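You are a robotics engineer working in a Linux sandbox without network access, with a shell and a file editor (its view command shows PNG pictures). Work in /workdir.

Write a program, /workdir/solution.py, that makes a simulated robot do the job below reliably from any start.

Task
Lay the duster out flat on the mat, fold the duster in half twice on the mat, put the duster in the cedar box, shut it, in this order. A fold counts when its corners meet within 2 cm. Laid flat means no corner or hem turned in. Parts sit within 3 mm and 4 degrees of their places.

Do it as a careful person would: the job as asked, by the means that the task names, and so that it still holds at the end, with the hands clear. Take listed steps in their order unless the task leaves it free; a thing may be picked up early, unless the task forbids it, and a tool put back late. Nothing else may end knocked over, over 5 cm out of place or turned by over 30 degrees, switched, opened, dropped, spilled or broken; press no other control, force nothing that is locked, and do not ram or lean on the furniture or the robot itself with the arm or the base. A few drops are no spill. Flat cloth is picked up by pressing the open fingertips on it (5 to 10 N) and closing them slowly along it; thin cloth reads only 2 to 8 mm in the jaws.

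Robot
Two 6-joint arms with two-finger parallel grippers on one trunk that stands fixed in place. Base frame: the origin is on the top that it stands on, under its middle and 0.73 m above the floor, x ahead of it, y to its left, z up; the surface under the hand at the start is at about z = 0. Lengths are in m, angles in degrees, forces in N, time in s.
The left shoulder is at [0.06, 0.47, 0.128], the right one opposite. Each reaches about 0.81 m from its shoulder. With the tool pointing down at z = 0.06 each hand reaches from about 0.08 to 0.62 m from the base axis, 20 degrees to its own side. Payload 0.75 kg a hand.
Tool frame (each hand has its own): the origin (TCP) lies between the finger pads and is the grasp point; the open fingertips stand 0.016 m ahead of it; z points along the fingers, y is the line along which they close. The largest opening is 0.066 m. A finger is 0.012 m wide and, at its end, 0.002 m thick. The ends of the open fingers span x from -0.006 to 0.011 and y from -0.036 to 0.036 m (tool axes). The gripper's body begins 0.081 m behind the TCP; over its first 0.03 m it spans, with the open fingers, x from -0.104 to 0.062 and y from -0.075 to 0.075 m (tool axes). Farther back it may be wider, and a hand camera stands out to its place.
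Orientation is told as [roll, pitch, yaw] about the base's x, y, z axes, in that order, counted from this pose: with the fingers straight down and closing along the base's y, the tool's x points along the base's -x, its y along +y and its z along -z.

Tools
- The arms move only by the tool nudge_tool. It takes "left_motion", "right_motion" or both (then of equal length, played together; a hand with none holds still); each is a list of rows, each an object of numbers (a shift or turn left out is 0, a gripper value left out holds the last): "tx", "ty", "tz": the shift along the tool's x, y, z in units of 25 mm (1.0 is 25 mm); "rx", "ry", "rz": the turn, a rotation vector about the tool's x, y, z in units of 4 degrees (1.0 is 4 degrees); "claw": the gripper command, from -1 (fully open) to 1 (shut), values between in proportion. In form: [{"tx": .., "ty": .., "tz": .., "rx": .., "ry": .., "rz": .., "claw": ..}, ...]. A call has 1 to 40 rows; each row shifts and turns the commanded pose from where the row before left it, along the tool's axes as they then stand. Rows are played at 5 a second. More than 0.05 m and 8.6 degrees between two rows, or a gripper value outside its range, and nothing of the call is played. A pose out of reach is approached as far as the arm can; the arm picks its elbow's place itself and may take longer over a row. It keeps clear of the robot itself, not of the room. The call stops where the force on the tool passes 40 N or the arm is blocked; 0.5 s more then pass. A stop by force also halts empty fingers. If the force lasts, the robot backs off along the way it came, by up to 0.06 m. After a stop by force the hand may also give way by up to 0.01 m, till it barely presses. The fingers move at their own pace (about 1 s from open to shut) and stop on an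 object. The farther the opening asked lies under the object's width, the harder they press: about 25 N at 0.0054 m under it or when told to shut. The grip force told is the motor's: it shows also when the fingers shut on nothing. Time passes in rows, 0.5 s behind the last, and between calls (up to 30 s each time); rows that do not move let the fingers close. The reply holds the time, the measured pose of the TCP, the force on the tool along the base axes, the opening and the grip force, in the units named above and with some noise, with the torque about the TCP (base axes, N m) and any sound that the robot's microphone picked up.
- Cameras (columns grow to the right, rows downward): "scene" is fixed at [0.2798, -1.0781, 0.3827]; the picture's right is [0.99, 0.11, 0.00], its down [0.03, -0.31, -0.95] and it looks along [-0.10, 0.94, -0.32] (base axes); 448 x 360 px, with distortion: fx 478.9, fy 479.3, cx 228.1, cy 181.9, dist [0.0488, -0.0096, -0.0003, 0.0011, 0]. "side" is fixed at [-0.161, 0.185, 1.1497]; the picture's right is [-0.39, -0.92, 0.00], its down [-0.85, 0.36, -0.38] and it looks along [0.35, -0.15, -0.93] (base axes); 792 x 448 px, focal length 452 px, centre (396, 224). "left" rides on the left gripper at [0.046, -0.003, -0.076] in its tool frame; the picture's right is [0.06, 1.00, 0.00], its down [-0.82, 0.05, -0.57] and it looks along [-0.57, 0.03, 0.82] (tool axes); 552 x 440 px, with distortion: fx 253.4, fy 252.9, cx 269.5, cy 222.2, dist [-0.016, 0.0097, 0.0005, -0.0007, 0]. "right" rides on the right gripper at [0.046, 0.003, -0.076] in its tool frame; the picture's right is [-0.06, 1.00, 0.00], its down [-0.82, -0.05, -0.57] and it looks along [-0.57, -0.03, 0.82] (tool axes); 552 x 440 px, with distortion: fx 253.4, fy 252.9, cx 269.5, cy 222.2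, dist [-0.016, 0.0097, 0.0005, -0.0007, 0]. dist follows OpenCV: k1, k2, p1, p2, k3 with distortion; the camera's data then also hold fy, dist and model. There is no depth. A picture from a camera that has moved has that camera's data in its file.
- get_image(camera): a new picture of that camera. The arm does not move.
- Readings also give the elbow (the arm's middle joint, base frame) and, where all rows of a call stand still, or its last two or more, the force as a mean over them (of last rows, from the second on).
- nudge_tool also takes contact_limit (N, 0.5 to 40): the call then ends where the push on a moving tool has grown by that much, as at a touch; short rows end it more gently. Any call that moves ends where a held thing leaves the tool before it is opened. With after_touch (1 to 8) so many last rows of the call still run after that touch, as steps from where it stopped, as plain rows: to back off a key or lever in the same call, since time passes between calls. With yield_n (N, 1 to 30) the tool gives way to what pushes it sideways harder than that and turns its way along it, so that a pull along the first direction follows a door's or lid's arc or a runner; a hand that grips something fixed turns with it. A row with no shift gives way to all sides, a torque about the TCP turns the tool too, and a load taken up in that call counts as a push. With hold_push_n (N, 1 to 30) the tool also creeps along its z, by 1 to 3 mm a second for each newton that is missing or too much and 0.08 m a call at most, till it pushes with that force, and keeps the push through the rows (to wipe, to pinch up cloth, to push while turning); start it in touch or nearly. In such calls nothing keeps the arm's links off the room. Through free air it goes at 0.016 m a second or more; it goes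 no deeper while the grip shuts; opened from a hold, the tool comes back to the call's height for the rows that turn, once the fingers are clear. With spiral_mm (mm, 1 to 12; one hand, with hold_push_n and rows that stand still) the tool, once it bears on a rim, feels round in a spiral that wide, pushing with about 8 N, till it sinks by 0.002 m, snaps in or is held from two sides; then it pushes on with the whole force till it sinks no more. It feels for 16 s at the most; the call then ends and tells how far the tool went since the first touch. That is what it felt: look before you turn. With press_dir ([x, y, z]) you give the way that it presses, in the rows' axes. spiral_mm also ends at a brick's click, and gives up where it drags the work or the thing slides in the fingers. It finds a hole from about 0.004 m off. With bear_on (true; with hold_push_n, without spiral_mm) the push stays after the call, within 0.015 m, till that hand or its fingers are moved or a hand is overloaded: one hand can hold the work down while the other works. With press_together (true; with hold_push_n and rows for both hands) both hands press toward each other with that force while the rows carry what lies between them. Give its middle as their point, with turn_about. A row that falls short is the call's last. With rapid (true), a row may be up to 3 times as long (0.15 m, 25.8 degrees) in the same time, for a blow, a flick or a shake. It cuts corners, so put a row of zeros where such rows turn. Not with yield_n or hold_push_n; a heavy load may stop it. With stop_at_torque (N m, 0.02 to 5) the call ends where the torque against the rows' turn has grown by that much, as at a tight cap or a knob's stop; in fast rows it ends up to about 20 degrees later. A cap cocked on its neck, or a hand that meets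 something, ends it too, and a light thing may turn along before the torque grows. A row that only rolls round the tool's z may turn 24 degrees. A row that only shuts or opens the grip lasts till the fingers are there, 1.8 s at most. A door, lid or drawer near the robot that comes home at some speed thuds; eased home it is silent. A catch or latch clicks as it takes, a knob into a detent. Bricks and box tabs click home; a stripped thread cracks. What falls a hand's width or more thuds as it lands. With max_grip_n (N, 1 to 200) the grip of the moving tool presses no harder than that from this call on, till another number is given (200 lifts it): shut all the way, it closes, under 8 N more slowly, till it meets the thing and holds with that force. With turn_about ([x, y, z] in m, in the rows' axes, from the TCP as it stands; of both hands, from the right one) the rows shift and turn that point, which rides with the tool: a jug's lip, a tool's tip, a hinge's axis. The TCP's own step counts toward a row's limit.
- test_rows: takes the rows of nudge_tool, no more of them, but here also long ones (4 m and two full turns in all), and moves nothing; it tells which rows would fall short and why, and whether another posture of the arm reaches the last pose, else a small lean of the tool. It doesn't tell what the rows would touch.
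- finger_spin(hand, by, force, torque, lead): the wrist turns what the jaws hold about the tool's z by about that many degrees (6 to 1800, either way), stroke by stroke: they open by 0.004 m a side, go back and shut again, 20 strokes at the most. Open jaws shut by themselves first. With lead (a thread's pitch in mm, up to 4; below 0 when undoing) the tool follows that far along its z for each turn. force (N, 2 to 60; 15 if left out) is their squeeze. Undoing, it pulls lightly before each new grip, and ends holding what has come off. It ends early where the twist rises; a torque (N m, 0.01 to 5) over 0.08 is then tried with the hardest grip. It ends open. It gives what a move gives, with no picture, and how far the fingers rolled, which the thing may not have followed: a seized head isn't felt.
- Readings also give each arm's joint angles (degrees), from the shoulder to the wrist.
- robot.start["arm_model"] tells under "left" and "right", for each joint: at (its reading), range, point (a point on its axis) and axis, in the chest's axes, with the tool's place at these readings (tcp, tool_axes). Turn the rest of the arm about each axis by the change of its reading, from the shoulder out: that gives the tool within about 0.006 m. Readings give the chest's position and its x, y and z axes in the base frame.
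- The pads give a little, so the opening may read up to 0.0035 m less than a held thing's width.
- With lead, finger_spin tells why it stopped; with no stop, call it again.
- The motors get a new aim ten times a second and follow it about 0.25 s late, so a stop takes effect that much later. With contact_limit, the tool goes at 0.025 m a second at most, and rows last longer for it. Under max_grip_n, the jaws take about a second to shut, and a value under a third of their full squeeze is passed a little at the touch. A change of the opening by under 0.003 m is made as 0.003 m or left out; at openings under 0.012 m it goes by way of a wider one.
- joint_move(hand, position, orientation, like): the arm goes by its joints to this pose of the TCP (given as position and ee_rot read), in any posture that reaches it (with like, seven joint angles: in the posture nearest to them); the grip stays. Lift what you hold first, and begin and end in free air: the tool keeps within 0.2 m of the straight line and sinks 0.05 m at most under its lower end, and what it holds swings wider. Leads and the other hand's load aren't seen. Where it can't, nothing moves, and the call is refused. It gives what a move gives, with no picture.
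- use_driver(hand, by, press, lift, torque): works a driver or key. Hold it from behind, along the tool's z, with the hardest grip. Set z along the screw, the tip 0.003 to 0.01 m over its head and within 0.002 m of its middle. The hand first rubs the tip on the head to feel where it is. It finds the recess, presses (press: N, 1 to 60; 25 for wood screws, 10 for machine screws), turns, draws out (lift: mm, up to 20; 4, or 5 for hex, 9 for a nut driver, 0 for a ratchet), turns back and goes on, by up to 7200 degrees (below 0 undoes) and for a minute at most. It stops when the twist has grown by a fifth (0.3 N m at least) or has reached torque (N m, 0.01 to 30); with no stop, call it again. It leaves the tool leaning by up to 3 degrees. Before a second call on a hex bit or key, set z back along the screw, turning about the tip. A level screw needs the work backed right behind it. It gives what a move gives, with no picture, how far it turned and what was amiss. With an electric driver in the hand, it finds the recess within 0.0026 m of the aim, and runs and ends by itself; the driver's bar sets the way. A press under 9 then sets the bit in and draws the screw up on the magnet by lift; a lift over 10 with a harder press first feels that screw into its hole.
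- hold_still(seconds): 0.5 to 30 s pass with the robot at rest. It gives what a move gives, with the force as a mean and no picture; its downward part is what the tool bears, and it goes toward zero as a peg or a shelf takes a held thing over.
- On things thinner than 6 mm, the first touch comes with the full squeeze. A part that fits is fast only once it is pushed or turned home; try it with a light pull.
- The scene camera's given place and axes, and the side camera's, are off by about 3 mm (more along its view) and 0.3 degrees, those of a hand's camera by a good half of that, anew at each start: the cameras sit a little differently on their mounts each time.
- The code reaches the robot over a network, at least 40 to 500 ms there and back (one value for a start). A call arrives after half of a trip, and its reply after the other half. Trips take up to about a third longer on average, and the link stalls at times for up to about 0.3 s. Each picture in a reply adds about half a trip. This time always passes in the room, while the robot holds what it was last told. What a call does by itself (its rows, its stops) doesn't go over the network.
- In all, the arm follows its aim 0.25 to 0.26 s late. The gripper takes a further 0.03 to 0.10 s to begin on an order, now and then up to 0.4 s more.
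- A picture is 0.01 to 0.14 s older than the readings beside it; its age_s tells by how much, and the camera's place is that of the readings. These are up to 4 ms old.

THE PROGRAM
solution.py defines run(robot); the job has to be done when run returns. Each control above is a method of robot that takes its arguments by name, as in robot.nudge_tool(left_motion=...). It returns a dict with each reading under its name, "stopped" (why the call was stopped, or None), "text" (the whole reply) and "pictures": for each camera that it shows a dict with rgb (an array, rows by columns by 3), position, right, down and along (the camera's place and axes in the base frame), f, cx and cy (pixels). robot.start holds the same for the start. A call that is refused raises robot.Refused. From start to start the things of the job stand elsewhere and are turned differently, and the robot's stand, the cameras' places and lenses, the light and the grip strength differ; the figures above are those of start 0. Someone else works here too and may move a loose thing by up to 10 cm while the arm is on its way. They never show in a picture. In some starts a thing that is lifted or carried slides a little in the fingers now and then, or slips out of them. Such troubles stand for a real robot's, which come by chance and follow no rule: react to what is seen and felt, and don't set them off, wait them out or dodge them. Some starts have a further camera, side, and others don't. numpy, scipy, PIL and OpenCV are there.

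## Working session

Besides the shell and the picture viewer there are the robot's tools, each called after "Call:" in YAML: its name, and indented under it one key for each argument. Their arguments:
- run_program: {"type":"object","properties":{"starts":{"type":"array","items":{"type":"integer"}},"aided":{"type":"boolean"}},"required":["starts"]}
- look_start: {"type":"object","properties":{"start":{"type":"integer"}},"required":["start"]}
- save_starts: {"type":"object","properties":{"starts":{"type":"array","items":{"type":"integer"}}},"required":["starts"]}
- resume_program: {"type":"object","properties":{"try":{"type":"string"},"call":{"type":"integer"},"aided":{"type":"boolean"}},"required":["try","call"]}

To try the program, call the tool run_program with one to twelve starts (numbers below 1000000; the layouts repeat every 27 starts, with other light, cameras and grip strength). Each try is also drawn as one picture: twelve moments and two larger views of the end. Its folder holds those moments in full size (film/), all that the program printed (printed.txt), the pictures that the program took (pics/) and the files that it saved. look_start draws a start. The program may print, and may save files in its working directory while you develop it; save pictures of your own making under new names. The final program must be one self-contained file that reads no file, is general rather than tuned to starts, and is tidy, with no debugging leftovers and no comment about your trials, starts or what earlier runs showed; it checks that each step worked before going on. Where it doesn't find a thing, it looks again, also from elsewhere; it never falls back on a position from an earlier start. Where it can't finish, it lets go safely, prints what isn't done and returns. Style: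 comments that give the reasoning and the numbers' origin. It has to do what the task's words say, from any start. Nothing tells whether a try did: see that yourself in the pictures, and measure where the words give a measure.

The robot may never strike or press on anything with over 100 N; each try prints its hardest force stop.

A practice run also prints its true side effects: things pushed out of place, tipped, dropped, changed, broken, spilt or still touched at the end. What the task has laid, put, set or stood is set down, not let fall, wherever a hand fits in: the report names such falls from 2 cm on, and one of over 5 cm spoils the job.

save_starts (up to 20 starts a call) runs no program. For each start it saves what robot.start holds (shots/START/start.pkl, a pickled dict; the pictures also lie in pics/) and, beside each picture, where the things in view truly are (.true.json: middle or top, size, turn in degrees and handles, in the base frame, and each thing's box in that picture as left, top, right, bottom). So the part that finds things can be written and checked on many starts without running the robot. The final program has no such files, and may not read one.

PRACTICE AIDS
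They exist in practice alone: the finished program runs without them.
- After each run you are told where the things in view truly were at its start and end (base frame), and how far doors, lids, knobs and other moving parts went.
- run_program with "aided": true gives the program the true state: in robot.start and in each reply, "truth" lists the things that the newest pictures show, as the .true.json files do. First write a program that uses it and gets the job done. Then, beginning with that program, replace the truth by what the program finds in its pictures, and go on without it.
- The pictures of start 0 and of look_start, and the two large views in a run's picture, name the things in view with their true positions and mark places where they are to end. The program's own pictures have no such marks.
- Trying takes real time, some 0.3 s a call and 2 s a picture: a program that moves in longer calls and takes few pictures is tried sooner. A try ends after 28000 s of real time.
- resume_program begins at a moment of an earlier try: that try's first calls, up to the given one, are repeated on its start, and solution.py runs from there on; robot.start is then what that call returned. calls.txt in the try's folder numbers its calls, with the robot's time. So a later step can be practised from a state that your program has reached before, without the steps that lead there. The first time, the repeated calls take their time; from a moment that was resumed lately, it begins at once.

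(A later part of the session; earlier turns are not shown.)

```bash
cd /workdir && cat src/30_view.py src/50_cloth.py
```

```text
# ---------------------------------------------------------------- pictures

def sample(image, pixels):
    """The image's values at an array of (column, row) places; NaN outside of it."""
    flat = pixels.reshape(-1, 2).astype(np.float32)
    count = len(flat)
    flat = np.vstack([flat, np.zeros((-count % 1000, 2), np.float32)]).reshape(-1, 1000, 2)
    values = cv2.remap(image, flat, None, cv2.INTER_LINEAR, borderValue=(np.nan,) * 3)
    return values.reshape(-1, *image.shape[2:])[:count].reshape(pixels.shape[:-1] + image.shape[2:])


def disc(radius):
    return cv2.getStructuringElement(cv2.MORPH_ELLIPSE, (2 * radius + 1,) * 2)


def grow(mask, radius):
    return cv2.dilate(mask.astype(np.uint8), disc(radius)) > 0


def shrink(mask, radius):
    return ~grow(~mask, radius)


def blur(image, sigma):
    return cv2.GaussianBlur(image.astype(np.float32), (0, 0), sigma)


class View:
    """A picture with its camera's true pose."""

    def __init__(self, picture, arm=None):
        self.rgb = blur(picture["rgb"], 0.7)
        self.focal = vec(picture["f"], picture.get("fy", picture["f"]))
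        self.middle = vec(picture["cx"], picture["cy"])
        self.distortion = vec(picture.get("dist", np.zeros(5)))
        left, _, right = np.linalg.svd(np.array([picture[k] for k in ("right", "down", "along")]).T)
        self.told = self.pose = pose_of(picture["position"], left @ right)
        self.arm = arm
        if arm is not None:
            self.angles, self.tool = arm.angles, arm.pose
            self.pose = arm.camera_pose(self.angles, self.told)

    def project(self, points, pose=None):
        pose = self.pose if pose is None else pose
        q = (points - pose[:3, 3]) @ pose[:3, :3]
        x, y = (q[..., i] / np.maximum(q[..., 2], 1e-3) for i in (0, 1))
        r2 = np.minimum(x * x + y * y, 3.0)     # the lens model holds within the picture only
        k1, k2, p1, p2, k3 = self.distortion
        k = 1 + r2 * (k1 + r2 * (k2 + r2 * k3))
        bent = np.stack([x * k + 2 * p1 * x * y + p2 * (r2 + 2 * x * x),
                         y * k + 2 * p2 * x * y + p1 * (r2 + 2 * y * y)], -1)
        pixels = np.clip(bent * self.focal + self.middle, -1e4, 1e4)
        return np.where(q[..., 2:] > 1e-3, pixels, -1e4)

    def rays(self, pixels):
        """Directions in the camera's own axes."""
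        K = np.array([[self.focal[0], 0, self.middle[0]], [0, self.focal[1], self.middle[1]], [0, 0, 1]])
        flat = cv2.undistortPoints(np.asarray(pixels, float).reshape(-1, 1, 2), K, self.distortion)
        return np.c_[flat.reshape(-1, 2), np.ones(len(flat))]

    def on_level(self, pixels, height=0.0):
        return hit_level(self.pose, self.rays(pixels), height)


def hit_level(pose, rays, height=0.0):
    """Where a camera's rays meet the level at this height."""
    rays = rays @ pose[:3, :3].T
    return pose[:3, 3] + rays * ((height - pose[2, 3]) / np.minimum(rays[:, 2:], -1e-3))


class Chart:
    """A square map of the bench seen from above: rows run along x and columns along y."""

    def __init__(self, middle, size, cell):
        self.cell = cell
        self.origin = np.asarray(middle[:2], float) - size / 2
        steps = np.arange(round(size / cell) + 1) * cell
        self.places = self.origin + np.stack(np.meshgrid(steps, steps, indexing="ij"), -1)

    def draw(self, view, image, height=0.0, pose=None):
        points = np.dstack([self.places, np.full(self.places.shape[:2], height)])
        return sample(image.astype(np.float32), view.project(points, pose))

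    def at(self, layer, places):
        return sample(layer.astype(np.float32), ((places - self.origin) / self.cell)[..., ::-1])
# ---------------------------------------------------------------- seeing the duster

SIDE = 0.27     # the duster's edge
# Its outline along x and y: flat, folded once and folded twice.
SQUARE, STRIP, PACKET = (SIDE, SIDE), (SIDE, SIDE / 2), (SIDE / 2, SIDE / 2)
ORANGE = 0.55   # what hues() gives halfway across its edge


def behind_fingers(points, camera, tool):
    """Which of these points the open fingers hide from their own hand's camera."""
    eye = (inverse(tool) @ camera)[:3, 3]
    rays = (points - camera[:3, 3]) @ tool[:3, :3]
    share = (np.sign(rays[..., 1]) * FULL_OPENING / 2 - eye[1]) / (rays[..., 1] + 1e-9)
    x, back = eye[0] + share * rays[..., 0], TIP_AHEAD - eye[2] - share * rays[..., 2]
    # A finger's inner face is a triangle that widens toward the palm; 4 mm are added all round.
    return (back > -0.004) & (x < 0.013 + 0.32 * back) & ((x > -0.005 - 0.2 * back) | (back > 0.06))


def sight_quality(points, view, camera, tool):
    """How steeply a hand's camera looks down on these points; 0 where it does not see them."""
    pixels = view.project(points, camera)
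    inside = np.all((pixels > 3) & (pixels < np.array(view.rgb.shape[1::-1]) - 4), axis=-1)
    steep = (camera[2, 3] - points[..., 2]) / np.linalg.norm(points - camera[:3, 3], axis=-1)
    return np.where(inside & (steep > 0.6) & ~behind_fingers(points, camera, tool), steep, 0)


def hues(view):
    """Two images: how orange each pixel is, and whether it is too vivid to be cedar.

    With the mat taken as grey, the log of red over blue is 1.4 on the duster, and still 1.1 where
    its red is overexposed.  Green over blue tells it from the wood, but for the box's dim walls.
    """
    red, green, blue = np.moveaxis((view.rgb + 3) / view.arm.grey, 2, 0)
    bright = (red - blue > 0.8) | (view.rgb[..., 0] > 245)
    return np.log(red / blue), (np.log(green / blue) > 0.58) & bright


class Outline:
    """The duster as seen from above, put together from several pictures."""

    CELL = 0.002

    def __init__(self, middle, height, wooden):
        self.chart, self.height = Chart(middle, 1.0, self.CELL), height
        self.points = np.dstack([self.chart.places, np.full(self.chart.places.shape[:2], height)])
        self.wooden = wooden(self.chart.places)
        self.quality = np.zeros(self.wooden.shape)
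        self.orange = np.zeros(self.wooden.shape, bool)
        self.mask = None

    def add(self, view):
        """Takes over the cells that this picture shows more steeply than those before it."""
        quality = sight_quality(self.points, view, view.pose, view.tool)
        orange, vivid = (self.chart.draw(view, image, self.height) for image in hues(view))
        orange = np.where(self.wooden, vivid > 0.5, orange > ORANGE)
        self.orange = np.where(quality > self.quality, orange, self.orange)
        self.quality = np.maximum(quality, self.quality)
        cloth = grow(shrink(self.orange, 1), 1)
        # Parts that a finger cuts apart in the picture still belong together.
        labels, count = ndimage.label(cloth | (grow(cloth, 20) & (self.quality == 0)))
        sizes = np.bincount(labels[cloth], minlength=count + 1)
        big_enough = sizes.max() * self.CELL ** 2 > 0.03 * SIDE ** 2
        self.mask = ndimage.binary_fill_holes(cloth & (labels == sizes.argmax())) if big_enough else None

    def unseen(self):
        """Points that may be cloth and have not been in a picture."""
        blank = (self.quality == 0) & ~self.mask
        return self.points[blank & grow(blank & grow(self.mask, 2), 20)]

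    def close(self):
        """Traces the rim in steps of 2 mm, anticlockwise."""
        contours = cv2.findContours(self.mask.astype(np.uint8), cv2.RETR_EXTERNAL, cv2.CHAIN_APPROX_NONE)[0]
        rim = self.chart.places[tuple(max(contours, key=len)[:, 0, ::-1].T)]
        rim = ndimage.gaussian_filter1d(rim, 0.8, axis=0, mode="wrap")
        if cv2.contourArea(rim.astype(np.float32), oriented=True) < 0:
            rim = rim[::-1]
        rim = np.vstack([rim, rim[:1]])
        way = np.r_[0, np.cumsum(np.linalg.norm(np.diff(rim, axis=0), axis=1))]
        steps = np.arange(0, way[-1], self.CELL)
        self.rim = np.stack([np.interp(steps, way, rim[:, axis]) for axis in (0, 1)], 1)
        self.middle = self.chart.places[self.mask].mean(0)
        self.openness = self.mask.sum() * self.CELL ** 2 / SIDE ** 2
        self.depth = ndimage.distance_transform_edt(self.mask) * self.CELL
        return self

    def inside(self, places):
        """How far these places lie inside the rim."""
        return self.chart.at(self.depth, np.asarray(places, float))

    def angles(self, length):
        """The inner angle at each point of the rim, between chords of this length."""
        ahead, behind = (np.roll(self.rim, by * round(length / self.CELL), 0) - self.rim for by in (-1, 1))
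        return np.degrees(np.angle((behind @ [1, 1j]) / (ahead @ [1, 1j]))) % 360

    def corners(self):
        """The indices of the rim's outward corners."""
        angles = (self.angles(0.012) + self.angles(0.026)) / 2
        sharpest = angles == ndimage.minimum_filter1d(angles, 17, mode="wrap")
        return np.flatnonzero(sharpest & (angles < 150))

    def stretch_of_rim(self, first, last):
        return self.rim[(first + np.arange((last - first) % len(self.rim) + 1)) % len(self.rim)]

    def hems(self):
        """Straight runs of the rim that may be whole hems, as (doubt, first index, last index)."""
        corners, found = self.corners(), []
        # A clean corner is square both close up and farther in; a pleated one is a narrow tail.
        skew = (np.abs(self.angles(0.026) - 90) + np.abs(self.angles(0.06) - 90)) / 2
        for first in corners:
            for last in corners:
                run = self.stretch_of_rim(first, last)
                length = norm(run[-1] - run[0])
                if not 0.6 * SIDE < length < 1.08 * SIDE or len(run) * self.CELL > 1.15 * length:
                    continue
                bow = np.abs((run - run[0]) @ across(unit(run[-1] - run[0]))).max()
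                # A run that goes round a further corner may pass from one layer's hem to another's.
                passed = np.count_nonzero((corners - first - 1) % len(self.rim) < len(run) - 2)
                doubt = abs(length - SIDE) / 0.025 + bow / 0.015 + skew[[first, last]].sum() / 45 + 2.5 * passed
                found.append((float(doubt), first, last))
        return sorted(found)


class Quad:
    """Four straight sides fitted to an outline; its corners run anticlockwise from the near right."""

    def __init__(self, outline):
        self.outline, rim = outline, outline.rim
        corners = cv2.boxPoints(cv2.minAreaRect((rim * 1000).astype(np.float32))).astype(float) / 1000
        corners = np.array(sorted(corners, key=lambda corner: bearing(corner - corners.mean(0))))
        for reach in (0.02, 0.012, 0.006, 0.004):
            normals, offsets = [], []
            for start, end in zip(corners, np.roll(corners, -1, 0)):
                inward = across(unit(end - start))
                share, off = (rim - start) @ (end - start) / norm(end - start) ** 2, (rim - start) @ inward
                near = (np.abs(share - 0.5) < 0.42) & (np.abs(off) < reach)
                slope, offset = np.polyfit(share[near], off[near], 1) if near.sum() > 15 else (0, 0)
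                normals.append(across(unit(end - start + slope * inward)))
                offsets.append(normals[-1] @ (start + offset * inward))
            corners = np.array([np.linalg.lstsq([normals[i - 1], normals[i]], [offsets[i - 1], offsets[i]],
                                                rcond=None)[0] for i in range(4)])
        self.corners, self.middle = corners, corners.mean(0)
        self.sides = np.linalg.norm(np.roll(corners, -1, 0) - corners, axis=1)
        self.diagonals = np.linalg.norm(corners[2:] - corners[:2], axis=1)
        # How far the cloth falls short of each corner, and how far its rim strays from the sides.
        self.blunt = np.linalg.norm(rim[:, None] - corners, axis=2).min(0)
        self.stray = np.abs((rim @ np.array(normals).T - offsets).min(1)).max()

    def at(self, ahead, left):
        """The point at these shares (0 to 1) of the way from the near side and from the right one."""
        return vec((1 - ahead) * (1 - left), ahead * (1 - left), ahead * left, (1 - ahead) * left) @ self.corners

    def is_open(self):
        """Whether the cloth lies at its full size, whatever its corners do."""
        return self.sides.min() > SIDE - 0.016 and self.blunt.max() < 0.05

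    def is_flat(self):
        """A corner or hem that is turned in costs 13 mm or more: the cloth bends no tighter."""
        return (self.sides.min() > SIDE - 0.01 and self.diagonals.min() > np.sqrt(2) * SIDE - 0.016
                and self.blunt.max() < 0.009 and self.stray < 0.009)

    def is_folded(self, length, width):
        """Whether all layers lie on one oblong; corners 2 cm apart would add 1 cm or more to it."""
        excess = self.sides - [length, width, length, width]
        return excess.max() < 0.012 and excess.min() > -0.02 and self.blunt.max() < 0.018 and self.stray < 0.014
```

```bash
cd /workdir && cat src/60_hands.py src/70_flat.py
```

```text
# ---------------------------------------------------------------- handling cloth

class Grip:
    """Where and how a hand pinches; 'slide' is the way it moves to keep one finger on its spot."""

    def __init__(self, spot, R, slide=(0.0, 0.0), floor=0.0):
        self.spot, self.R, self.slide, self.floor = vec(spot), R, vec(slide), floor

    def pose(self, height):
        return tip_pose(vec(self.spot, self.floor + height), self.R)

    def shut(self, bite):
        """The same grip once the fingers have closed."""
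        return Grip(self.spot + self.slide * (bite - 0.008) / 2, self.R, self.slide, self.floor)

    def touch_height(self):
        """A leaning finger lands on a corner 8 mm from its middle; the cloth is 1 mm thick."""
        return self.floor + 0.001 + 0.008 * np.sqrt(1 - self.R[2, 2] ** 2)


def grips_at(arm, spot, closing, slide=(0.0, 0.0), floor=0.0, leans=None):
    """The ways to pinch here along this direction, with the easiest first."""
    facing = bearing(spot - arm.shoulder[:2])
    yaws = sorted((bearing(closing) + 90, bearing(closing) - 90), key=lambda yaw: abs(wrap(yaw - facing)))
    for yaw in yaws:
        for lean in leans or (0, 10, -10, 20, -20, 30, -30, 38):
            grip = Grip(spot, attitude(yaw, lean), slide, floor)
            if all(arm.reaches(grip.pose(z)) for z in (0.0, 0.03)):
                yield grip
                break


def hold(arms, rows):
    return {arm: [(None, None)] * rows for arm in arms}


def approach(rig, poses):
    """The stages that bring hands down to {arm: pose} from 7 cm above."""
    above = {arm: arm.toward(tip_of(pose) + 0.07 * UP, pose[:3, :3]) for arm, pose in poses.items()}
    return rig.route(above) + [poses]


def hover(grips):
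    return {arm: grip.pose(0.03) for arm, grip in grips.items()}


def come_to(rig, poses, opening):
    stopped = rig.follow(approach(rig, poses), speed=0.24, opening=opening)
    if stopped:
        raise Trouble(f"a hand was stopped on its way: {stopped}")
    rig.settle(poses, within=0.002, tries=1)


def touch_down(rig, grips, push):
    """Sets the hovering fingertips on their spots with this force.

    The joints' friction shows in the force, so it is counted from what it reads on the way down.
    """
    def sink(shifts, shares):
        rig.play({arm: [(shifted(arm.aim, shift * share), None) for share in shares] + [(None, None)] * 3
                  for arm, shift in shifts.items()})

    sink({arm: UP * (grip.floor + 0.014 - arm.tip[2]) for arm, grip in grips.items()}, (0.4, 0.8, 1.0))
    idle = {arm: arm.force[2] for arm in grips}
    sink({arm: vec(0.8 * (grip.spot - arm.tip[:2]), grip.touch_height() - 0.001 - arm.tip[2])
          for arm, grip in grips.items()}, (0.6, 1.0))
    for _ in range(8):
        # The arm gives about 1 mm for 3 N; close to its shoulder it is twice as stiff.
        missing = {arm: push - arm.force[2] + idle[arm] for arm in grips}
        shifts = {arm: -UP * np.clip(lack / 3000, -0.001, 0.0016) for arm, lack in missing.items()
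                  if not -6 < lack < 1.5}
        if not shifts:
            break
        sink(shifts, (1.0,))


def pinch(rig, grips, bite, push):
    """Presses the open fingertips on the cloth and closes them slowly; True if all hands hold."""
    come_to(rig, hover(grips), bite)
    touch_down(rig, grips, push)
    aims = {arm: arm.aim for arm in grips}
    # The pleat giving way between the fingers can end a call early, so it may take several.
    for _ in range(5):
        now = min(bite, max(arm.width for arm in grips))
        openings = vec(np.linspace(now, 0, 2 + int(now / 0.005))[1:], 0, 0)
        closed = (bite - np.maximum(openings - 0.003, 0.003)) / 2
        if not rig.play({arm: [(shifted(aims[arm], vec(grip.slide, 0) * way), opening)
                               for way, opening in zip(closed, openings)] for arm, grip in grips.items()}):
            break
    return holding(grips)


def beak(direction, tilt, side):
    """Fingers that point this way, tilted from the vertical, with one of them under the other."""
    return rotation(-vec(across(direction), 0) * np.radians(tilt)) @ attitude(bearing(direction) + side)


def skimming(place, R, opening, height):
    """A beak's pose with its lower fingertip at this height over a place."""
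    return tip_pose(vec(place, height) + R[:, 1] * np.sign(R[2, 1]) * opening / 2, R)


def scoop(rig, arm, places, R, opening, height):
    """Runs a hovering beak's lower finger along these places, under the cloth, and shuts it at the last."""
    poses = [skimming(place, R, opening, height) for place in places]
    rig.move({arm: shifted(arm.aim, poses[0][:3, 3] - arm.pose[:3, 3])}, speed=0.04)
    # The aim stays ahead of the hand by what friction holds it back.  It sinks no further, though:
    # a fingertip that bears on the mat digs in and jumps.
    lead = arm.aim[:3, 3] - poses[0][:3, 3]
    for pose in poses[1:]:
        if rig.move({arm: shifted(pose, lead)}, speed=0.035):
            return False
        miss = (pose[:3, 3] - arm.pose[:3, 3])[:2]
        if 0.004 < norm(miss) < 0.02:
            lead = lead + vec(0.8 * miss, 0)
            rig.move({arm: shifted(pose, lead)}, speed=0.035)
    for _ in range(3):
        openings = vec(np.linspace(min(arm.width, opening), 0, 8)[1:], 0, 0)
        heights = np.interp(openings, (0, opening), (0.012, height))
        if not rig.play({arm: [(shifted(skimming(places[-1], R, now, z), lead), now)
                               for now, z in zip(openings, heights)]}):
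            break
    return holding([arm])


def draw_out(rig, arms):
    """Opens the jaws a little and draws the fingers out of the cloth along their own length."""
    rig.play({arm: [(None, max(arm.width, 0.02))] * 4 for arm in arms})
    rig.move({arm: shifted(arm.aim, -0.05 * arm.aim[:3, 2]) for arm in arms}, speed=0.06)


def holding(arms):
    """Empty jaws read 0 and a pleat of one layer about 2 mm."""
    return all(0.0008 < arm.width < 0.02 for arm in arms)


def at_height(arm, height):
    return arm.toward(vec(tip_of(arm.aim)[:2], height), arm.aim[:3, :3])


def rise(rig, arms, height=0.11):
    low = [arm for arm in arms if arm.tip[2] < height - 0.01]
    if low:
        rig.move({arm: at_height(arm, height) for arm in low}, speed=0.15)


def let_go(rig, arms, lowest=lambda place: 0.015, opening=0.04):
    """Sets down what the hands may hold, opens them and lifts them clear.

    Fingers that still press are eased off first: opening, they would dig in.
    """
    over = {arm: arm.tip[2] - lowest(arm.tip[:2]) for arm in arms}
    off = [arm for arm in arms if arm.tip[2] < 0.007 or (holding([arm]) and over[arm] > 0.015)]
    if off:
        rig.move({arm: at_height(arm, lowest(arm.tip[:2])) for arm in off})
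    shut = [arm for arm in arms if arm.width < opening - 0.005]
    if shut:
        rig.jaws(shut, opening, rows=4)
    rise(rig, arms)


def smooth_and_let_go(rig, grips, bite):
    """Opens the fingers while they press lightly, which irons the pleat out again."""
    rig.move({arm: shifted(arm.aim, UP * (Grip((0, 0), arm.pose[:3, :3]).touch_height() + 0.001 - arm.tip[2]))
              for arm in grips}, speed=0.04)
    openings = vec(0, 0, np.linspace(0.006, bite, 6), bite)
    rig.play({arm: [(shifted(arm.aim, vec(-grip.slide, abs(arm.aim[2, 1])) * opening / 2), opening)
                    for opening in openings]
              for arm, grip in grips.items()}, hold_push_n=3.5)
    rise(rig, grips)


def carried(grips, middle, height, turn=0.0, ahead=None):
    """The hands' poses with their pinches moved as one to this middle, and turned about it.

    The hands keep their lean, unless 'ahead' tells how far the fingers are to point forward.  Side
    by side, they then need 0.18 m between their pinches, and splay by what is missing of that.
    """
    before, poses = np.mean([grip.spot for grip in grips.values()], axis=0), {}
    for arm, grip in grips.items():
        out, R = spin("z", turn)[:2, :2] @ (grip.spot - before), spin("z", turn) @ grip.R
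        if ahead is not None:
            yaw, splay = bearing(out * (out @ R[:2, 1])) - 90, max(0.0, 0.09 - norm(out)) / 0.07
            R = rotation(vec(across(unit(out)), 0) * splay) @ attitude(yaw, ahead * heading(yaw)[0])
        poses[arm] = arm.toward(vec(middle + out, height), R)
    return poses


class Lay:
    """A plan: pinch, lift until the cloth hangs free, then lower it along a line so that it trails."""

    def __init__(self, grips, bite, hang, start, end, turn, ahead=None):
        self.grips, self.bite, self.start, self.end = grips, bite, start, end
        grips = {arm: grip.shut(bite) for arm, grip in grips.items()}
        self.shut = {arm: grip.pose(0.005) for arm, grip in grips.items()}
        self.order = [self.grips]
        if len(grips) == 2 and hands_gap(*self.shut.values()) < HANDS_APART:
            # Where the hands would meet, the right one pinches first and leans out of the way.
            left, right = grips
            away = rotation(vec(across(unit(grips[right].spot - grips[left].spot)), 0) * np.radians(30))
            grips[right] = Grip(grips[right].spot, away @ grips[right].R, grips[right].slide)
            self.shut[right] = grips[right].pose(0.012)
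            self.order = [{arm: self.grips[arm]} for arm in (right, left)]
        self.turned = {arm: Grip(grip.spot, grip.R, spin("z", turn)[:2, :2] @ grip.slide)
                       for arm, grip in grips.items()}
        here = np.mean([grip.spot for grip in grips.values()], axis=0)
        top = hang + 0.025
        clear = min(top, 0.16)
        self.up = [carried(grips, here, 0.06), carried(grips, here, clear)]
        self.up += [carried(grips, here + (start - here) * share, clear + (top - clear) * min(1, 2 * share),
                            turn * share, None if ahead is None or share < 0.5 else 0)
                    for share in (0.2, 0.4, 0.6, 0.8, 1.0)]
        # The way is longer than the drop.  What is to spare drags the hem just after it has
        # touched, so that it points backward before the rest comes down on it.
        spare = max(0.0, norm(end - start) - top)
        heights = vec(top - 0.03, top - 0.06, np.linspace(top - 0.06, 0.035, 4)[1:], 0.012)
        ways = top - heights + spare * vec(0.2, 0.7, 0.8, 0.9, 1.0, 1.0)
        self.down = [carried(grips, start + (end - start) * share, height, turn, ahead and ahead * share ** 2)
                     for share, height in zip(ways / ways[-1], heights)]

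    def stages(self, rig):
        stages = []
        for grips in self.order:
            stages += approach(rig, hover(grips)) + [{arm: grip.pose(-0.003) for arm, grip in grips.items()},
                                                     {arm: self.shut[arm] for arm in grips}]
        return stages + self.up + self.down

    def take(self, rig, push=6.0):
        *first, last = self.order
        for grips in first:
            if not pinch(rig, grips, self.bite, push) or rig.move({arm: self.shut[arm] for arm in grips}):
                return False
        return pinch(rig, last, self.bite, push) and holding(self.grips)

    def carry(self, rig, speed=0.12):
        """True if the cloth stayed in all hands until it lay."""
        if rig.follow(self.up, speed=min(speed, 0.16)) or not holding(self.grips):
            return False
        rig.play(hold(self.grips, 3))       # the swing dies down
        if speed < 0.24:
            return not rig.follow(self.down, speed=speed) and holding(self.grips)
        return not (rig.follow(self.down[:-1], speed=speed, rapid=True) or rig.follow(self.down[-1:], speed=0.1))


class Wipe:
    """A plan: drag shut fingertips over the cloth; strokes are {arm: (grip, shift)}."""

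    def __init__(self, strokes):
        self.grips = {arm: grip for arm, (grip, _) in strokes.items()}
        self.shifts = {arm: vec(shift, 0) for arm, (_, shift) in strokes.items()}

    def stages(self, rig):
        return approach(rig, hover(self.grips)) + [
            {arm: shifted(grip.pose(0.005), share * self.shifts[arm]) for arm, grip in self.grips.items()}
            for share in (0, 1)]

    def carry(self, rig):
        come_to(rig, hover(self.grips), 0.0)
        touch_down(rig, self.grips, 3.5)
        shares = vec(0, np.linspace(0, 1, int(max(map(norm, self.shifts.values())) / 0.006) + 2))
        rig.play({arm: [(shifted(arm.aim, shift * share), None) for share in shares]
                  for arm, shift in self.shifts.items()}, hold_push_n=3.5)
        rise(rig, self.grips)


class Brush(Wipe):
    """A plan: the hand without a shift holds the cloth down, and the other one passes just over it."""

    def carry(self, rig):
        holder, arm = sorted(self.grips, key=lambda arm: norm(self.shifts[arm]))
        come_to(rig, hover(self.grips), 0.0)
        touch_down(rig, {holder: self.grips[holder]}, 7.0)
        grip = self.grips[arm]
        rig.sink_toward(arm, grip.pose(grip.touch_height() + 0.008), (0.008, 0.0))
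        # It does not press: that would draw the cloth into ripples.
        rig.move({arm: shifted(arm.aim, self.shifts[arm])}, speed=0.04)
        rise(rig, self.grips)


def clears(stages, wooden):
    """Whether the hands keep over the height of the box wherever it may stand."""
    hand = np.vstack([HAND, [(0, y, TIP_AHEAD) for y in (-0.02, 0.02)]])
    points = np.vstack([placed(hand, pose) for stage in stages for pose in stage.values()])
    return not np.any(wooden(points[:, :2]) & (points[:, 2] < BOX_RIM + 0.006))


def first_feasible(rig, makers, wooden=None):
    """The first plan that the arms can carry out; each maker builds one or raises Trouble."""
    for make in makers:
        try:
            plan = make()
            stages = plan.stages(rig)
        except Trouble:
            continue
        if (wooden is None or clears(stages, wooden)) and rig.allows(stages):
            return plan
    return None
# ---------------------------------------------------------------- plans for laying the duster out

# Where two pinches lie close together, the hands get past each other by leaning in opposite ways.
LEAN_PAIRS = ((None, None), ((25,), (-25,)), ((25,), (25,)), ((-25,), (25,)), ((35,), (35,)), ((35,), (-25,)))


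def corner_spot(outline, index, inset, aside=0.0):
    """A spot this far inside a corner of the rim, and the direction that leads in."""
    corner = outline.rim[index]
    near = outline.chart.places[outline.mask]
    inward = unit(near[np.linalg.norm(near - corner, axis=1) < 0.07].mean(0) - corner)
    return corner + inset * inward + aside * across(inward), inward


def one_handed(arm, spot, inward, place, floor=0.0):
    """Plans that hang the cloth from one pinch and draw it across the mat from left to right."""
    start, end = place + vec(0.06, 0.2), place + vec(0.05, -0.08 if side_of(arm) > 0 else -0.21)
    for turn in (wrap(90 - bearing(inward)), 0.0):
        for grip in grips_at(arm, spot, across(inward), floor=floor):
            yield lambda: Lay({arm: grip}, 0.05, 0.35, start, end, turn)


def lays_by_a_corner(rig, outline, place):
    """One hand hangs the cloth by a corner: the corner across from it then trails."""
    angles = outline.angles(0.07)
    corners = sorted(outline.corners(), key=lambda i: angles[i] + 300 * norm(outline.rim[i] - place))
    for spot, inward in [corner_spot(outline, i, 0.042) for i in corners] + [(outline.middle, vec(0, -1))]:
        for arm in sorted(rig.arms, key=lambda arm: norm(spot - arm.shoulder[:2])):
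            yield from one_handed(arm, spot, inward, place)


def lays_from_anywhere(rig, outline, place, chance):
    """Where the corners give no hold, any spot well inside the rim will stir the heap."""
    spots = outline.chart.places[outline.depth > min(0.03, 0.8 * outline.depth.max())]
    for spot in chance.choice(spots, 6):
        for arm in sorted(rig.arms, key=lambda arm: norm(spot - arm.shoulder[:2])):
            yield from one_handed(arm, spot, heading(chance.uniform(0, 180)), place)


def two_handed(rig, ends, place, hang, bite, trailing=None):
    """Plans for two pinches given as (spot, closing, slide); the cloth is laid toward 'trailing' of them."""
    options = []
    for left, right in (ends, ends[::-1]):
        turn = wrap(90 - bearing(left[0] - right[0]))
        outward = trailing is None or heading(bearing(trailing) + turn)[0] < 0
        if abs(turn) < 115:
            options.append((abs(turn) + 60 * outward, left, right, turn, outward))
    for _, left, right, turn, outward in sorted(options, key=lambda option: option[0]):
        # Toward the robot the lay ends close to the mast, so the hands lean away from it.
        for short, leans in itertools.product((0.0, 0.015, 0.03), LEAN_PAIRS):
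            start, end = (place + vec(x, 0) for x in ((-0.08 + short, 0.2 - short) if outward
                                                      else (0.24, 0.005 - SIDE / 2 + short)))
            ahead = None if trailing is None else 0 if outward else -18
            for grips in itertools.product(*(grips_at(arm, *spot, leans=lean)
                                             for arm, spot, lean in zip(rig.arms, (left, right), leans))):
                yield lambda: Lay(dict(zip(rig.arms, grips)), bite, hang, start, end, turn, ahead)


def lays_by_a_hem(rig, outline, place, first, last, flip, deep):
    """Both hands take a hem by its ends and close along it; with 'flip' they lay it the other side up.

    Right at the edge a pinch takes all layers.  A deep one, farther in, takes the uppermost alone.
    """
    run = outline.stretch_of_rim(first, last)
    along = unit(run[-1] - run[0])
    bite, insets, ends = 0.036 if deep else 0.044, (0.026, 0.02) if deep else (0.012, 0.016), []
    for points, way in ((run, along), (run[::-1], -along)):
        # Both fingertips have to land on the cloth, also where the corner is pointed.
        for steps, inset in itertools.product(range(20 if deep else 14, 32), insets):
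            skew = wrap(bearing(points[steps + 11] - points[steps - 11]) - bearing(way))
            closing = heading(bearing(way) + np.clip(skew, -10, 10))
            spot = points[steps] + inset * across(along)
            if outline.inside([spot + closing * bite / 2, spot - closing * bite / 2]).min() > 0.0055:
                break
        ends.append((spot, closing, way * (not deep)))
    return two_handed(rig, ends, place, 0.245, bite, across(-along if flip else along))


def lays_by_both_ends(rig, outline, place):
    """Both hands take the points farthest apart, which leaves the two other corners hanging.

    One pinch sits beside the line between them, so that those corners do not cover each other.
    """
    gaps = np.linalg.norm(outline.rim[:, None] - outline.rim, axis=2)
    tips = sorted(np.unravel_index(gaps.argmax(), gaps.shape), key=lambda i: outline.angles(0.05)[i])
    along = unit(outline.rim[tips[1]] - outline.rim[tips[0]])
    narrow = corner_spot(outline, tips[0], 0.04)[0]
    for aside in (0.028, -0.028, 0.018, -0.018, 0.0):
        broad = corner_spot(outline, tips[1], 0.035 + abs(aside), aside)[0]
        if outline.inside([broad + across(along) * side for side in (0.022, -0.022)]).min() > 0.004:
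            break
    ends = [(spot, across(along), (0, 0)) for spot in (narrow, broad)]
    return two_handed(rig, ends, place, 0.225, 0.05)


def wipes(rig, strokes, plan=Wipe):
    """Plans for two strokes given as (spot, shift); the left hand takes the one farther left."""
    strokes = sorted(strokes, key=lambda stroke: -stroke[0][1])
    for closing in (vec(0, 1), vec(1, 1), vec(1, -1), vec(1, 0)):
        for grips in itertools.product(*(grips_at(arm, spot, closing) for arm, (spot, _) in zip(rig.arms, strokes))):
            yield lambda: plan({arm: (grip, shift) for arm, grip, (_, shift) in zip(rig.arms, grips, strokes)})


def slides(rig, quad, shift):
    """Both hands draw the flat cloth along by the side that leads."""
    lead = np.argmax((quad.corners + np.roll(quad.corners, -1, 0)) @ shift)
    first, last = quad.corners[lead], quad.corners[(lead + 1) % 4]
    along = unit(last - first)
    shift = shift + 0.007 * unit(shift)     # the soft joints give that much before the cloth moves
    return wipes(rig, [(spot + 0.035 * across(along), shift) for spot in (first + 0.04 * along, last - 0.04 * along)])


def brushes(rig, quad, index):
    """A corner that has curled over onto the cloth stays so when the cloth hangs: it is brushed outward."""
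    corner = quad.corners[index]
    inward = unit(quad.middle - corner)
    way = 0.025 + 2 * quad.blunt[index]
    for far, aside in ((0.26, 0), (0.19, 0.1), (0.19, -0.1)):
        yield from wipes(rig, [(corner + way * inward, -way * inward),
                               (corner + far * inward + aside * across(inward), vec(0, 0))], Brush)
```

```bash
cd /workdir && cat src/75_fold.py src/80_lid.py
```

```text
# ---------------------------------------------------------------- plans for folding and stowing

def first_folds(rig, flat, place):
    """Pinched up by the middles of its side hems, the cloth hangs in two equal halves: that is the fold.

    The hands then turn a quarter and lay it over to the left.
    """
    right, left = flat.at(0.5, 0), flat.at(0.5, 1)
    along = unit(left - right)
    spots = left - 0.022 * along, right + 0.022 * along
    for end_y, way, crease, lean in itertools.product((0.095, 0.075, 0.055), (0.18, 0.16), (180, 0), (9, 13)):
        grips = {arm: Grip(spot, attitude(bearing(along) + 90 + 90 * side_of(arm), lean))
                 for arm, spot in zip(rig.arms, spots)}
        end = place + vec(-0.004, end_y)
        yield lambda: Lay(grips, 0.044, 0.13, end - vec(0, way), end, wrap(crease - bearing(along)))


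class TurnOver:
    """A plan for the second fold: the strip's far end is turned over onto its near end.

    A pinch from above would leave the lower layer behind.  So the left hand pinches the crease, which
    joins the layers, and lifts it.  The right hand puts a finger into the gap, runs it along under
    the far edge and takes the two corners by their faces.
    """

    BITE, OPENING = 0.03, 0.05              # of the left hand and of the right
    # The holds and the finger's entry, as distances from the far edge and from the strip's side.  They
    # leave 13 mm between the left fingers and the right hand's upper one.
    CREASE_HOLD, CORNER_HOLD, ENTRY = (0.055, 0.022), (0.028, 0.02), (0.014, 0.038)
    # On its run the finger pushes the cloth ahead of it: back from the far edge, and toward the hems.
    PUSHED_BACK, PUSHED_ASIDE = 0.008, 0.012
    LIFT, SKIM = 0.028, 0.007               # the heights of the lifted crease and of the finger under it

    def __init__(self, rig, strip, near_end, lean):
        left, right = rig.arms
        ahead = self.ahead = unit(strip.at(1, 0.5) - strip.at(0, 0.5))
        aside = self.aside = across(ahead)
        yaw = bearing(ahead)
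        # The strip is first drawn ahead, so that the left hand ends clear of the mast.
        self.drag = ahead * max(0.01, near_end - strip.at(0, 1)[0])
        self.target = strip.at(0, 0) + self.drag
        self.drag = self.drag + self.PUSHED_ASIDE * aside
        self.starts, self.ends = {}, {}
        for arm, side, (depth, inset) in ((left, 1, self.CREASE_HOLD), (right, 0, self.CORNER_HOLD)):
            inward = unit(strip.at(1, 1 - side) - strip.at(1, side)) * inset
            self.starts[arm] = strip.at(1, side) - depth * ahead + inward
            self.ends[arm] = strip.at(0, side) + self.drag + depth * ahead - side_of(arm) * inset * aside
        self.ends[right] -= self.PUSHED_BACK * ahead
        # The inner finger stays put, while the outer one pushes the crease up against it.
        self.grips = {left: Grip(self.starts[left] + aside * self.BITE / 2, attitude(yaw, lean), -aside)}
        # Each hand's axes at the start, at the top and at the end.  Both keep their wrists outward.
        tilt = lambda degrees: rotation(-vec(ahead, 0) * np.radians(degrees))
        self.axes = {left: (tilt(25) @ attitude(yaw, lean), attitude(yaw - 90, 42), tilt(35) @ attitude(yaw - 180, 20)),
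                     right: (beak(heading(yaw + 150), 50, -90), attitude(yaw + 90, 36), beak(heading(yaw + 30), 45, 90))}
        self.heights = {left: (self.LIFT, 0.02), right: (0.02, 0.012)}
        # Lifted, the crease gives way toward the hems, or it would draw them after it.
        self.lift = [tip_pose(vec(self.starts[left], 0.015), attitude(yaw, lean)),
                     tip_pose(vec(self.starts[left] - 0.005 * aside, self.LIFT), self.axes[left][0])]
        gap = strip.at(1, 1) - self.ENTRY[1] * aside
        self.run = [gap + 0.014 * ahead, gap - self.ENTRY[0] * ahead, self.starts[right]]
        self.before = skimming(self.run[0] + 0.008 * ahead, self.axes[right][0], self.OPENING, 0.016)

    def arc(self, shares, shift=0.0):
        """Stages of the turn.  It is flatter than a half circle, so the cloth never pulls taut."""
        stages = []
        for share in shares:
            stages.append({})
            for arm, axes in self.axes.items():
                start, end = self.starts[arm] + self.drag, self.ends[arm] + shift
                half = int(share > 0.5)
                R = between(pose_of(0, axes[half]), pose_of(0, axes[half + 1]), 2 * share - half)[:3, :3]
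                height = np.interp(share, (0, 1), self.heights[arm]) + 0.33 * norm(end - start) * np.sin(np.pi * share)
                stages[-1][arm] = tip_pose(vec(start + (end - start) * (1 - np.cos(np.pi * share)) / 2, height), R)
        return stages

    def reach_in(self, rig):
        return rig.route({rig.right: shifted(self.before, vec(0.02 * self.ahead, 0.05))}) + [{rig.right: self.before}]

    def stages(self, rig):
        run = [{rig.right: skimming(place, self.axes[rig.right][0], self.OPENING, self.SKIM)} for place in self.run]
        return (approach(rig, hover(self.grips)) + [{rig.left: pose} for pose in self.lift]
                + self.reach_in(rig) + run + self.arc(np.linspace(0, 1, 9)))

    def take(self, rig):
        if not pinch(rig, self.grips, self.BITE, 6.0) or rig.move({rig.left: self.lift}, speed=0.06):
            return False
        rig.settle({rig.left: self.lift[-1]}, tries=2)
        if rig.follow(self.reach_in(rig), speed=0.2, opening=self.OPENING):
            return False
        rig.settle({rig.right: self.before}, within=0.002, tries=1)
        shut = scoop(rig, rig.right, self.run, self.axes[rig.right][0], self.OPENING, self.SKIM)
        # Two flat layers read 2.4 mm, and one reads half of that.
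        if shut and holding(rig.arms) and rig.right.width > 0.0017:
            return True
        draw_out(rig, [rig.right])
        return False

    def corner_shift(self, view):
        """How far the near corner lies from where it is expected: the stiff crease pushes it about."""
        chart = Chart(self.target, 0.1, 0.001)
        cloth = chart.draw(view, (hues(view)[0] > ORANGE) & (view.rgb[..., 0] > 0.4 * view.arm.grey[0]), 0.002) > 0.5
        places = chart.places[grow(shrink(cloth, 1), 1)] - self.target
        if len(places):
            shift = places[np.argmin(places @ (self.ahead + self.aside))]
            if norm(shift) < 0.04:
                return shift
        return vec(0, 0)

    def carry(self, rig):
        """True if the cloth stayed in both hands until it lay."""
        if rig.follow(self.arc(np.linspace(0, 0.87, 8)), speed=0.1) or not holding(rig.arms):
            return False
        last, = self.arc([1.0], self.corner_shift(rig.look(rig.right)))
        rig.move(last, speed=0.06)
        rig.settle(last, tries=2)
        draw_out(rig, rig.arms)
        return True


def second_folds(rig, strip, place):
    for near_end, lean in itertools.product((-0.105, -0.09), (30, 36)):
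        yield lambda: TurnOver(rig, strip, place[0] + near_end, lean)


class Stow:
    """A plan: the left hand takes the packet by its closed corner and lays it into the box.

    All layers meet at that corner, so none can shift against another while they hang from it.
    """

    OPENING, DEPTH = 0.04, 0.018
    # The fingertips' way down, as (distance past the box's middle along its diagonal, height).  The
    # packet hangs 0.17 m long: its low end brushes over the rim, and so trails when it lands.
    WAY_IN = ((-0.17, 0.26), (-0.17, 0.22), (-0.10, 0.20), (-0.04, 0.16), (0.01, 0.11), (0.05, 0.07), (0.08, 0.042))

    def __init__(self, arm, packet, box, side):
        self.arm = arm
        out = unit(packet.at(1, 1) - packet.middle)
        reach = packet.outline.rim @ out
        corner = packet.outline.rim[reach > reach.max() - 0.015].mean(0)
        corner = corner + out * (reach.max() - corner @ out)
        self.run = [corner + 0.012 * out, corner - self.DEPTH * out]
        self.R = beak(-out, 45, side)
        self.before = {arm: skimming(self.run[0], self.R, self.OPENING, 0.012)}
        middle, yaw = box
        diagonal = heading(bearing(out) + wrap(yaw + 45 - bearing(out), 90))
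        held, over = self.run[1], middle + self.WAY_IN[0][0] * diagonal
        self.way = [tip_pose(vec(held - 0.01 * out, 0.04), self.R), tip_pose(vec(held - 0.05 * out, 0.13), self.R),
                    tip_pose(vec((held - 0.05 * out + over) / 2, 0.23), beak(-out, 39, side))]
        self.way += [tip_pose(vec(middle + way * diagonal, height), beak(-diagonal, 33, side))
                     for way, height in self.WAY_IN]

    def stages(self, rig):
        return approach(rig, self.before) + [{self.arm: pose} for pose in self.way]

    def take(self, rig):
        come_to(rig, self.before, self.OPENING)
        # Lower than 3 mm the fingertip sticks on the mat; the packet's bend is 10 mm high and more.
        if scoop(rig, self.arm, self.run, self.R, self.OPENING, 0.004):
            return True
        draw_out(rig, [self.arm])
        return False

    def carry(self, rig):
        """True if the packet stayed in the hand until it lay in the box."""
        arm = self.arm
        if rig.move({arm: self.way}, speed=0.1) or not holding([arm]):
            return False
        pose = arm.aim
        upward = pose[:3, 1] * np.sign(pose[2, 1])
        rig.play({arm: [(shifted(pose, upward * opening / 2), opening) for opening in (0.007, 0.014, 0.02, 0.02)]})
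        rig.move({arm: [shifted(arm.aim, -pose[:3, 2] * way) for way in (0.03, 0.1)]}, speed=0.07)
        return True
# ---------------------------------------------------------------- the lid

class Shut:
    """A plan: the left hand takes the lid by its knob and sets it into the box's mouth."""

    def __init__(self, arm, lid, height, box, hand_yaw):
        self.arm = arm
        self.lid = pose_of(vec(lid[0], height), spin("z", lid[1]))
        self.seat = pose_of(vec(box[0], LID_ON_BOX), spin("z", lid[1] + wrap(box[1] - lid[1], 90)))
        self.grasp = tip_pose(vec(lid[0], height + 0.003), attitude(hand_yaw))

    def way(self, held):
        """The hand's poses for a lid that lies at 'held' in its axes; the lid's plug clears the rim."""
        return [pose_of(vec(lid[:2, 3], height), lid[:3, :3]) @ inverse(held)
                for lid, height in ((self.lid, 0.1), (self.seat, 0.1), (self.seat, LID_ON_BOX))]

    def before(self):
        return {self.arm: shifted(self.grasp, 0.035 * UP)}

    def stages(self, rig):
        return approach(rig, self.before()) + [{self.arm: pose}
                                               for pose in [self.grasp] + self.way(inverse(self.grasp) @ self.lid)]

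    def holds_knob(self):
        return abs(self.arm.width - KNOB_WIDTH) < 0.004

    def take(self, rig):
        """Where the lid then lies in the hand's axes; None if the knob was not there."""
        arm = self.arm
        come_to(rig, self.before(), 0.05)
        # The hand's camera sees the knob to the last, in case the lid has been moved meanwhile.
        knob = knob_in(rig.look(arm), self.lid[:2, 3], self.lid[2, 3])
        if knob is None or norm(knob - self.lid[:2, 3]) > 0.004:
            return None
        rig.sink_toward(arm, self.grasp, (0.015, 0.005, 0.0))
        rig.jaws([arm], 0.0, rows=6)
        if not self.holds_knob():
            return None
        held = inverse(arm.pose) @ self.lid
        held[1, 3] = 0.0                    # the jaws centre the knob between them
        return held

    def carry(self, rig):
        arm, held = self.arm, self.take(rig)
        if held is not None:
            *high, seat = self.way(held)
            if not rig.move({arm: high}, speed=0.11) and self.holds_knob():
                rig.sink_toward(arm, seat, (0.022, 0.016, 0.012, 0.009))
            self.set_down(rig)
        rig.jaws([arm], 0.05, rows=4)
        rise(rig, [arm], 0.13)

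    def set_down(self, rig):
        """Sinks in steps of 2.5 mm until the lid is borne by what is under it."""
        arm, idle = self.arm, None
        while self.holds_knob() and tip_of(arm.aim)[2] > LID_ON_BOARD - 0.005:
            rig.play({arm: [(shifted(arm.aim, -0.0025 * UP), None)] + [(None, None)] * 3})
            idle = arm.force[2] if idle is None else min(idle, arm.force[2])
            if arm.force[2] > idle + 4.5:
                break
```

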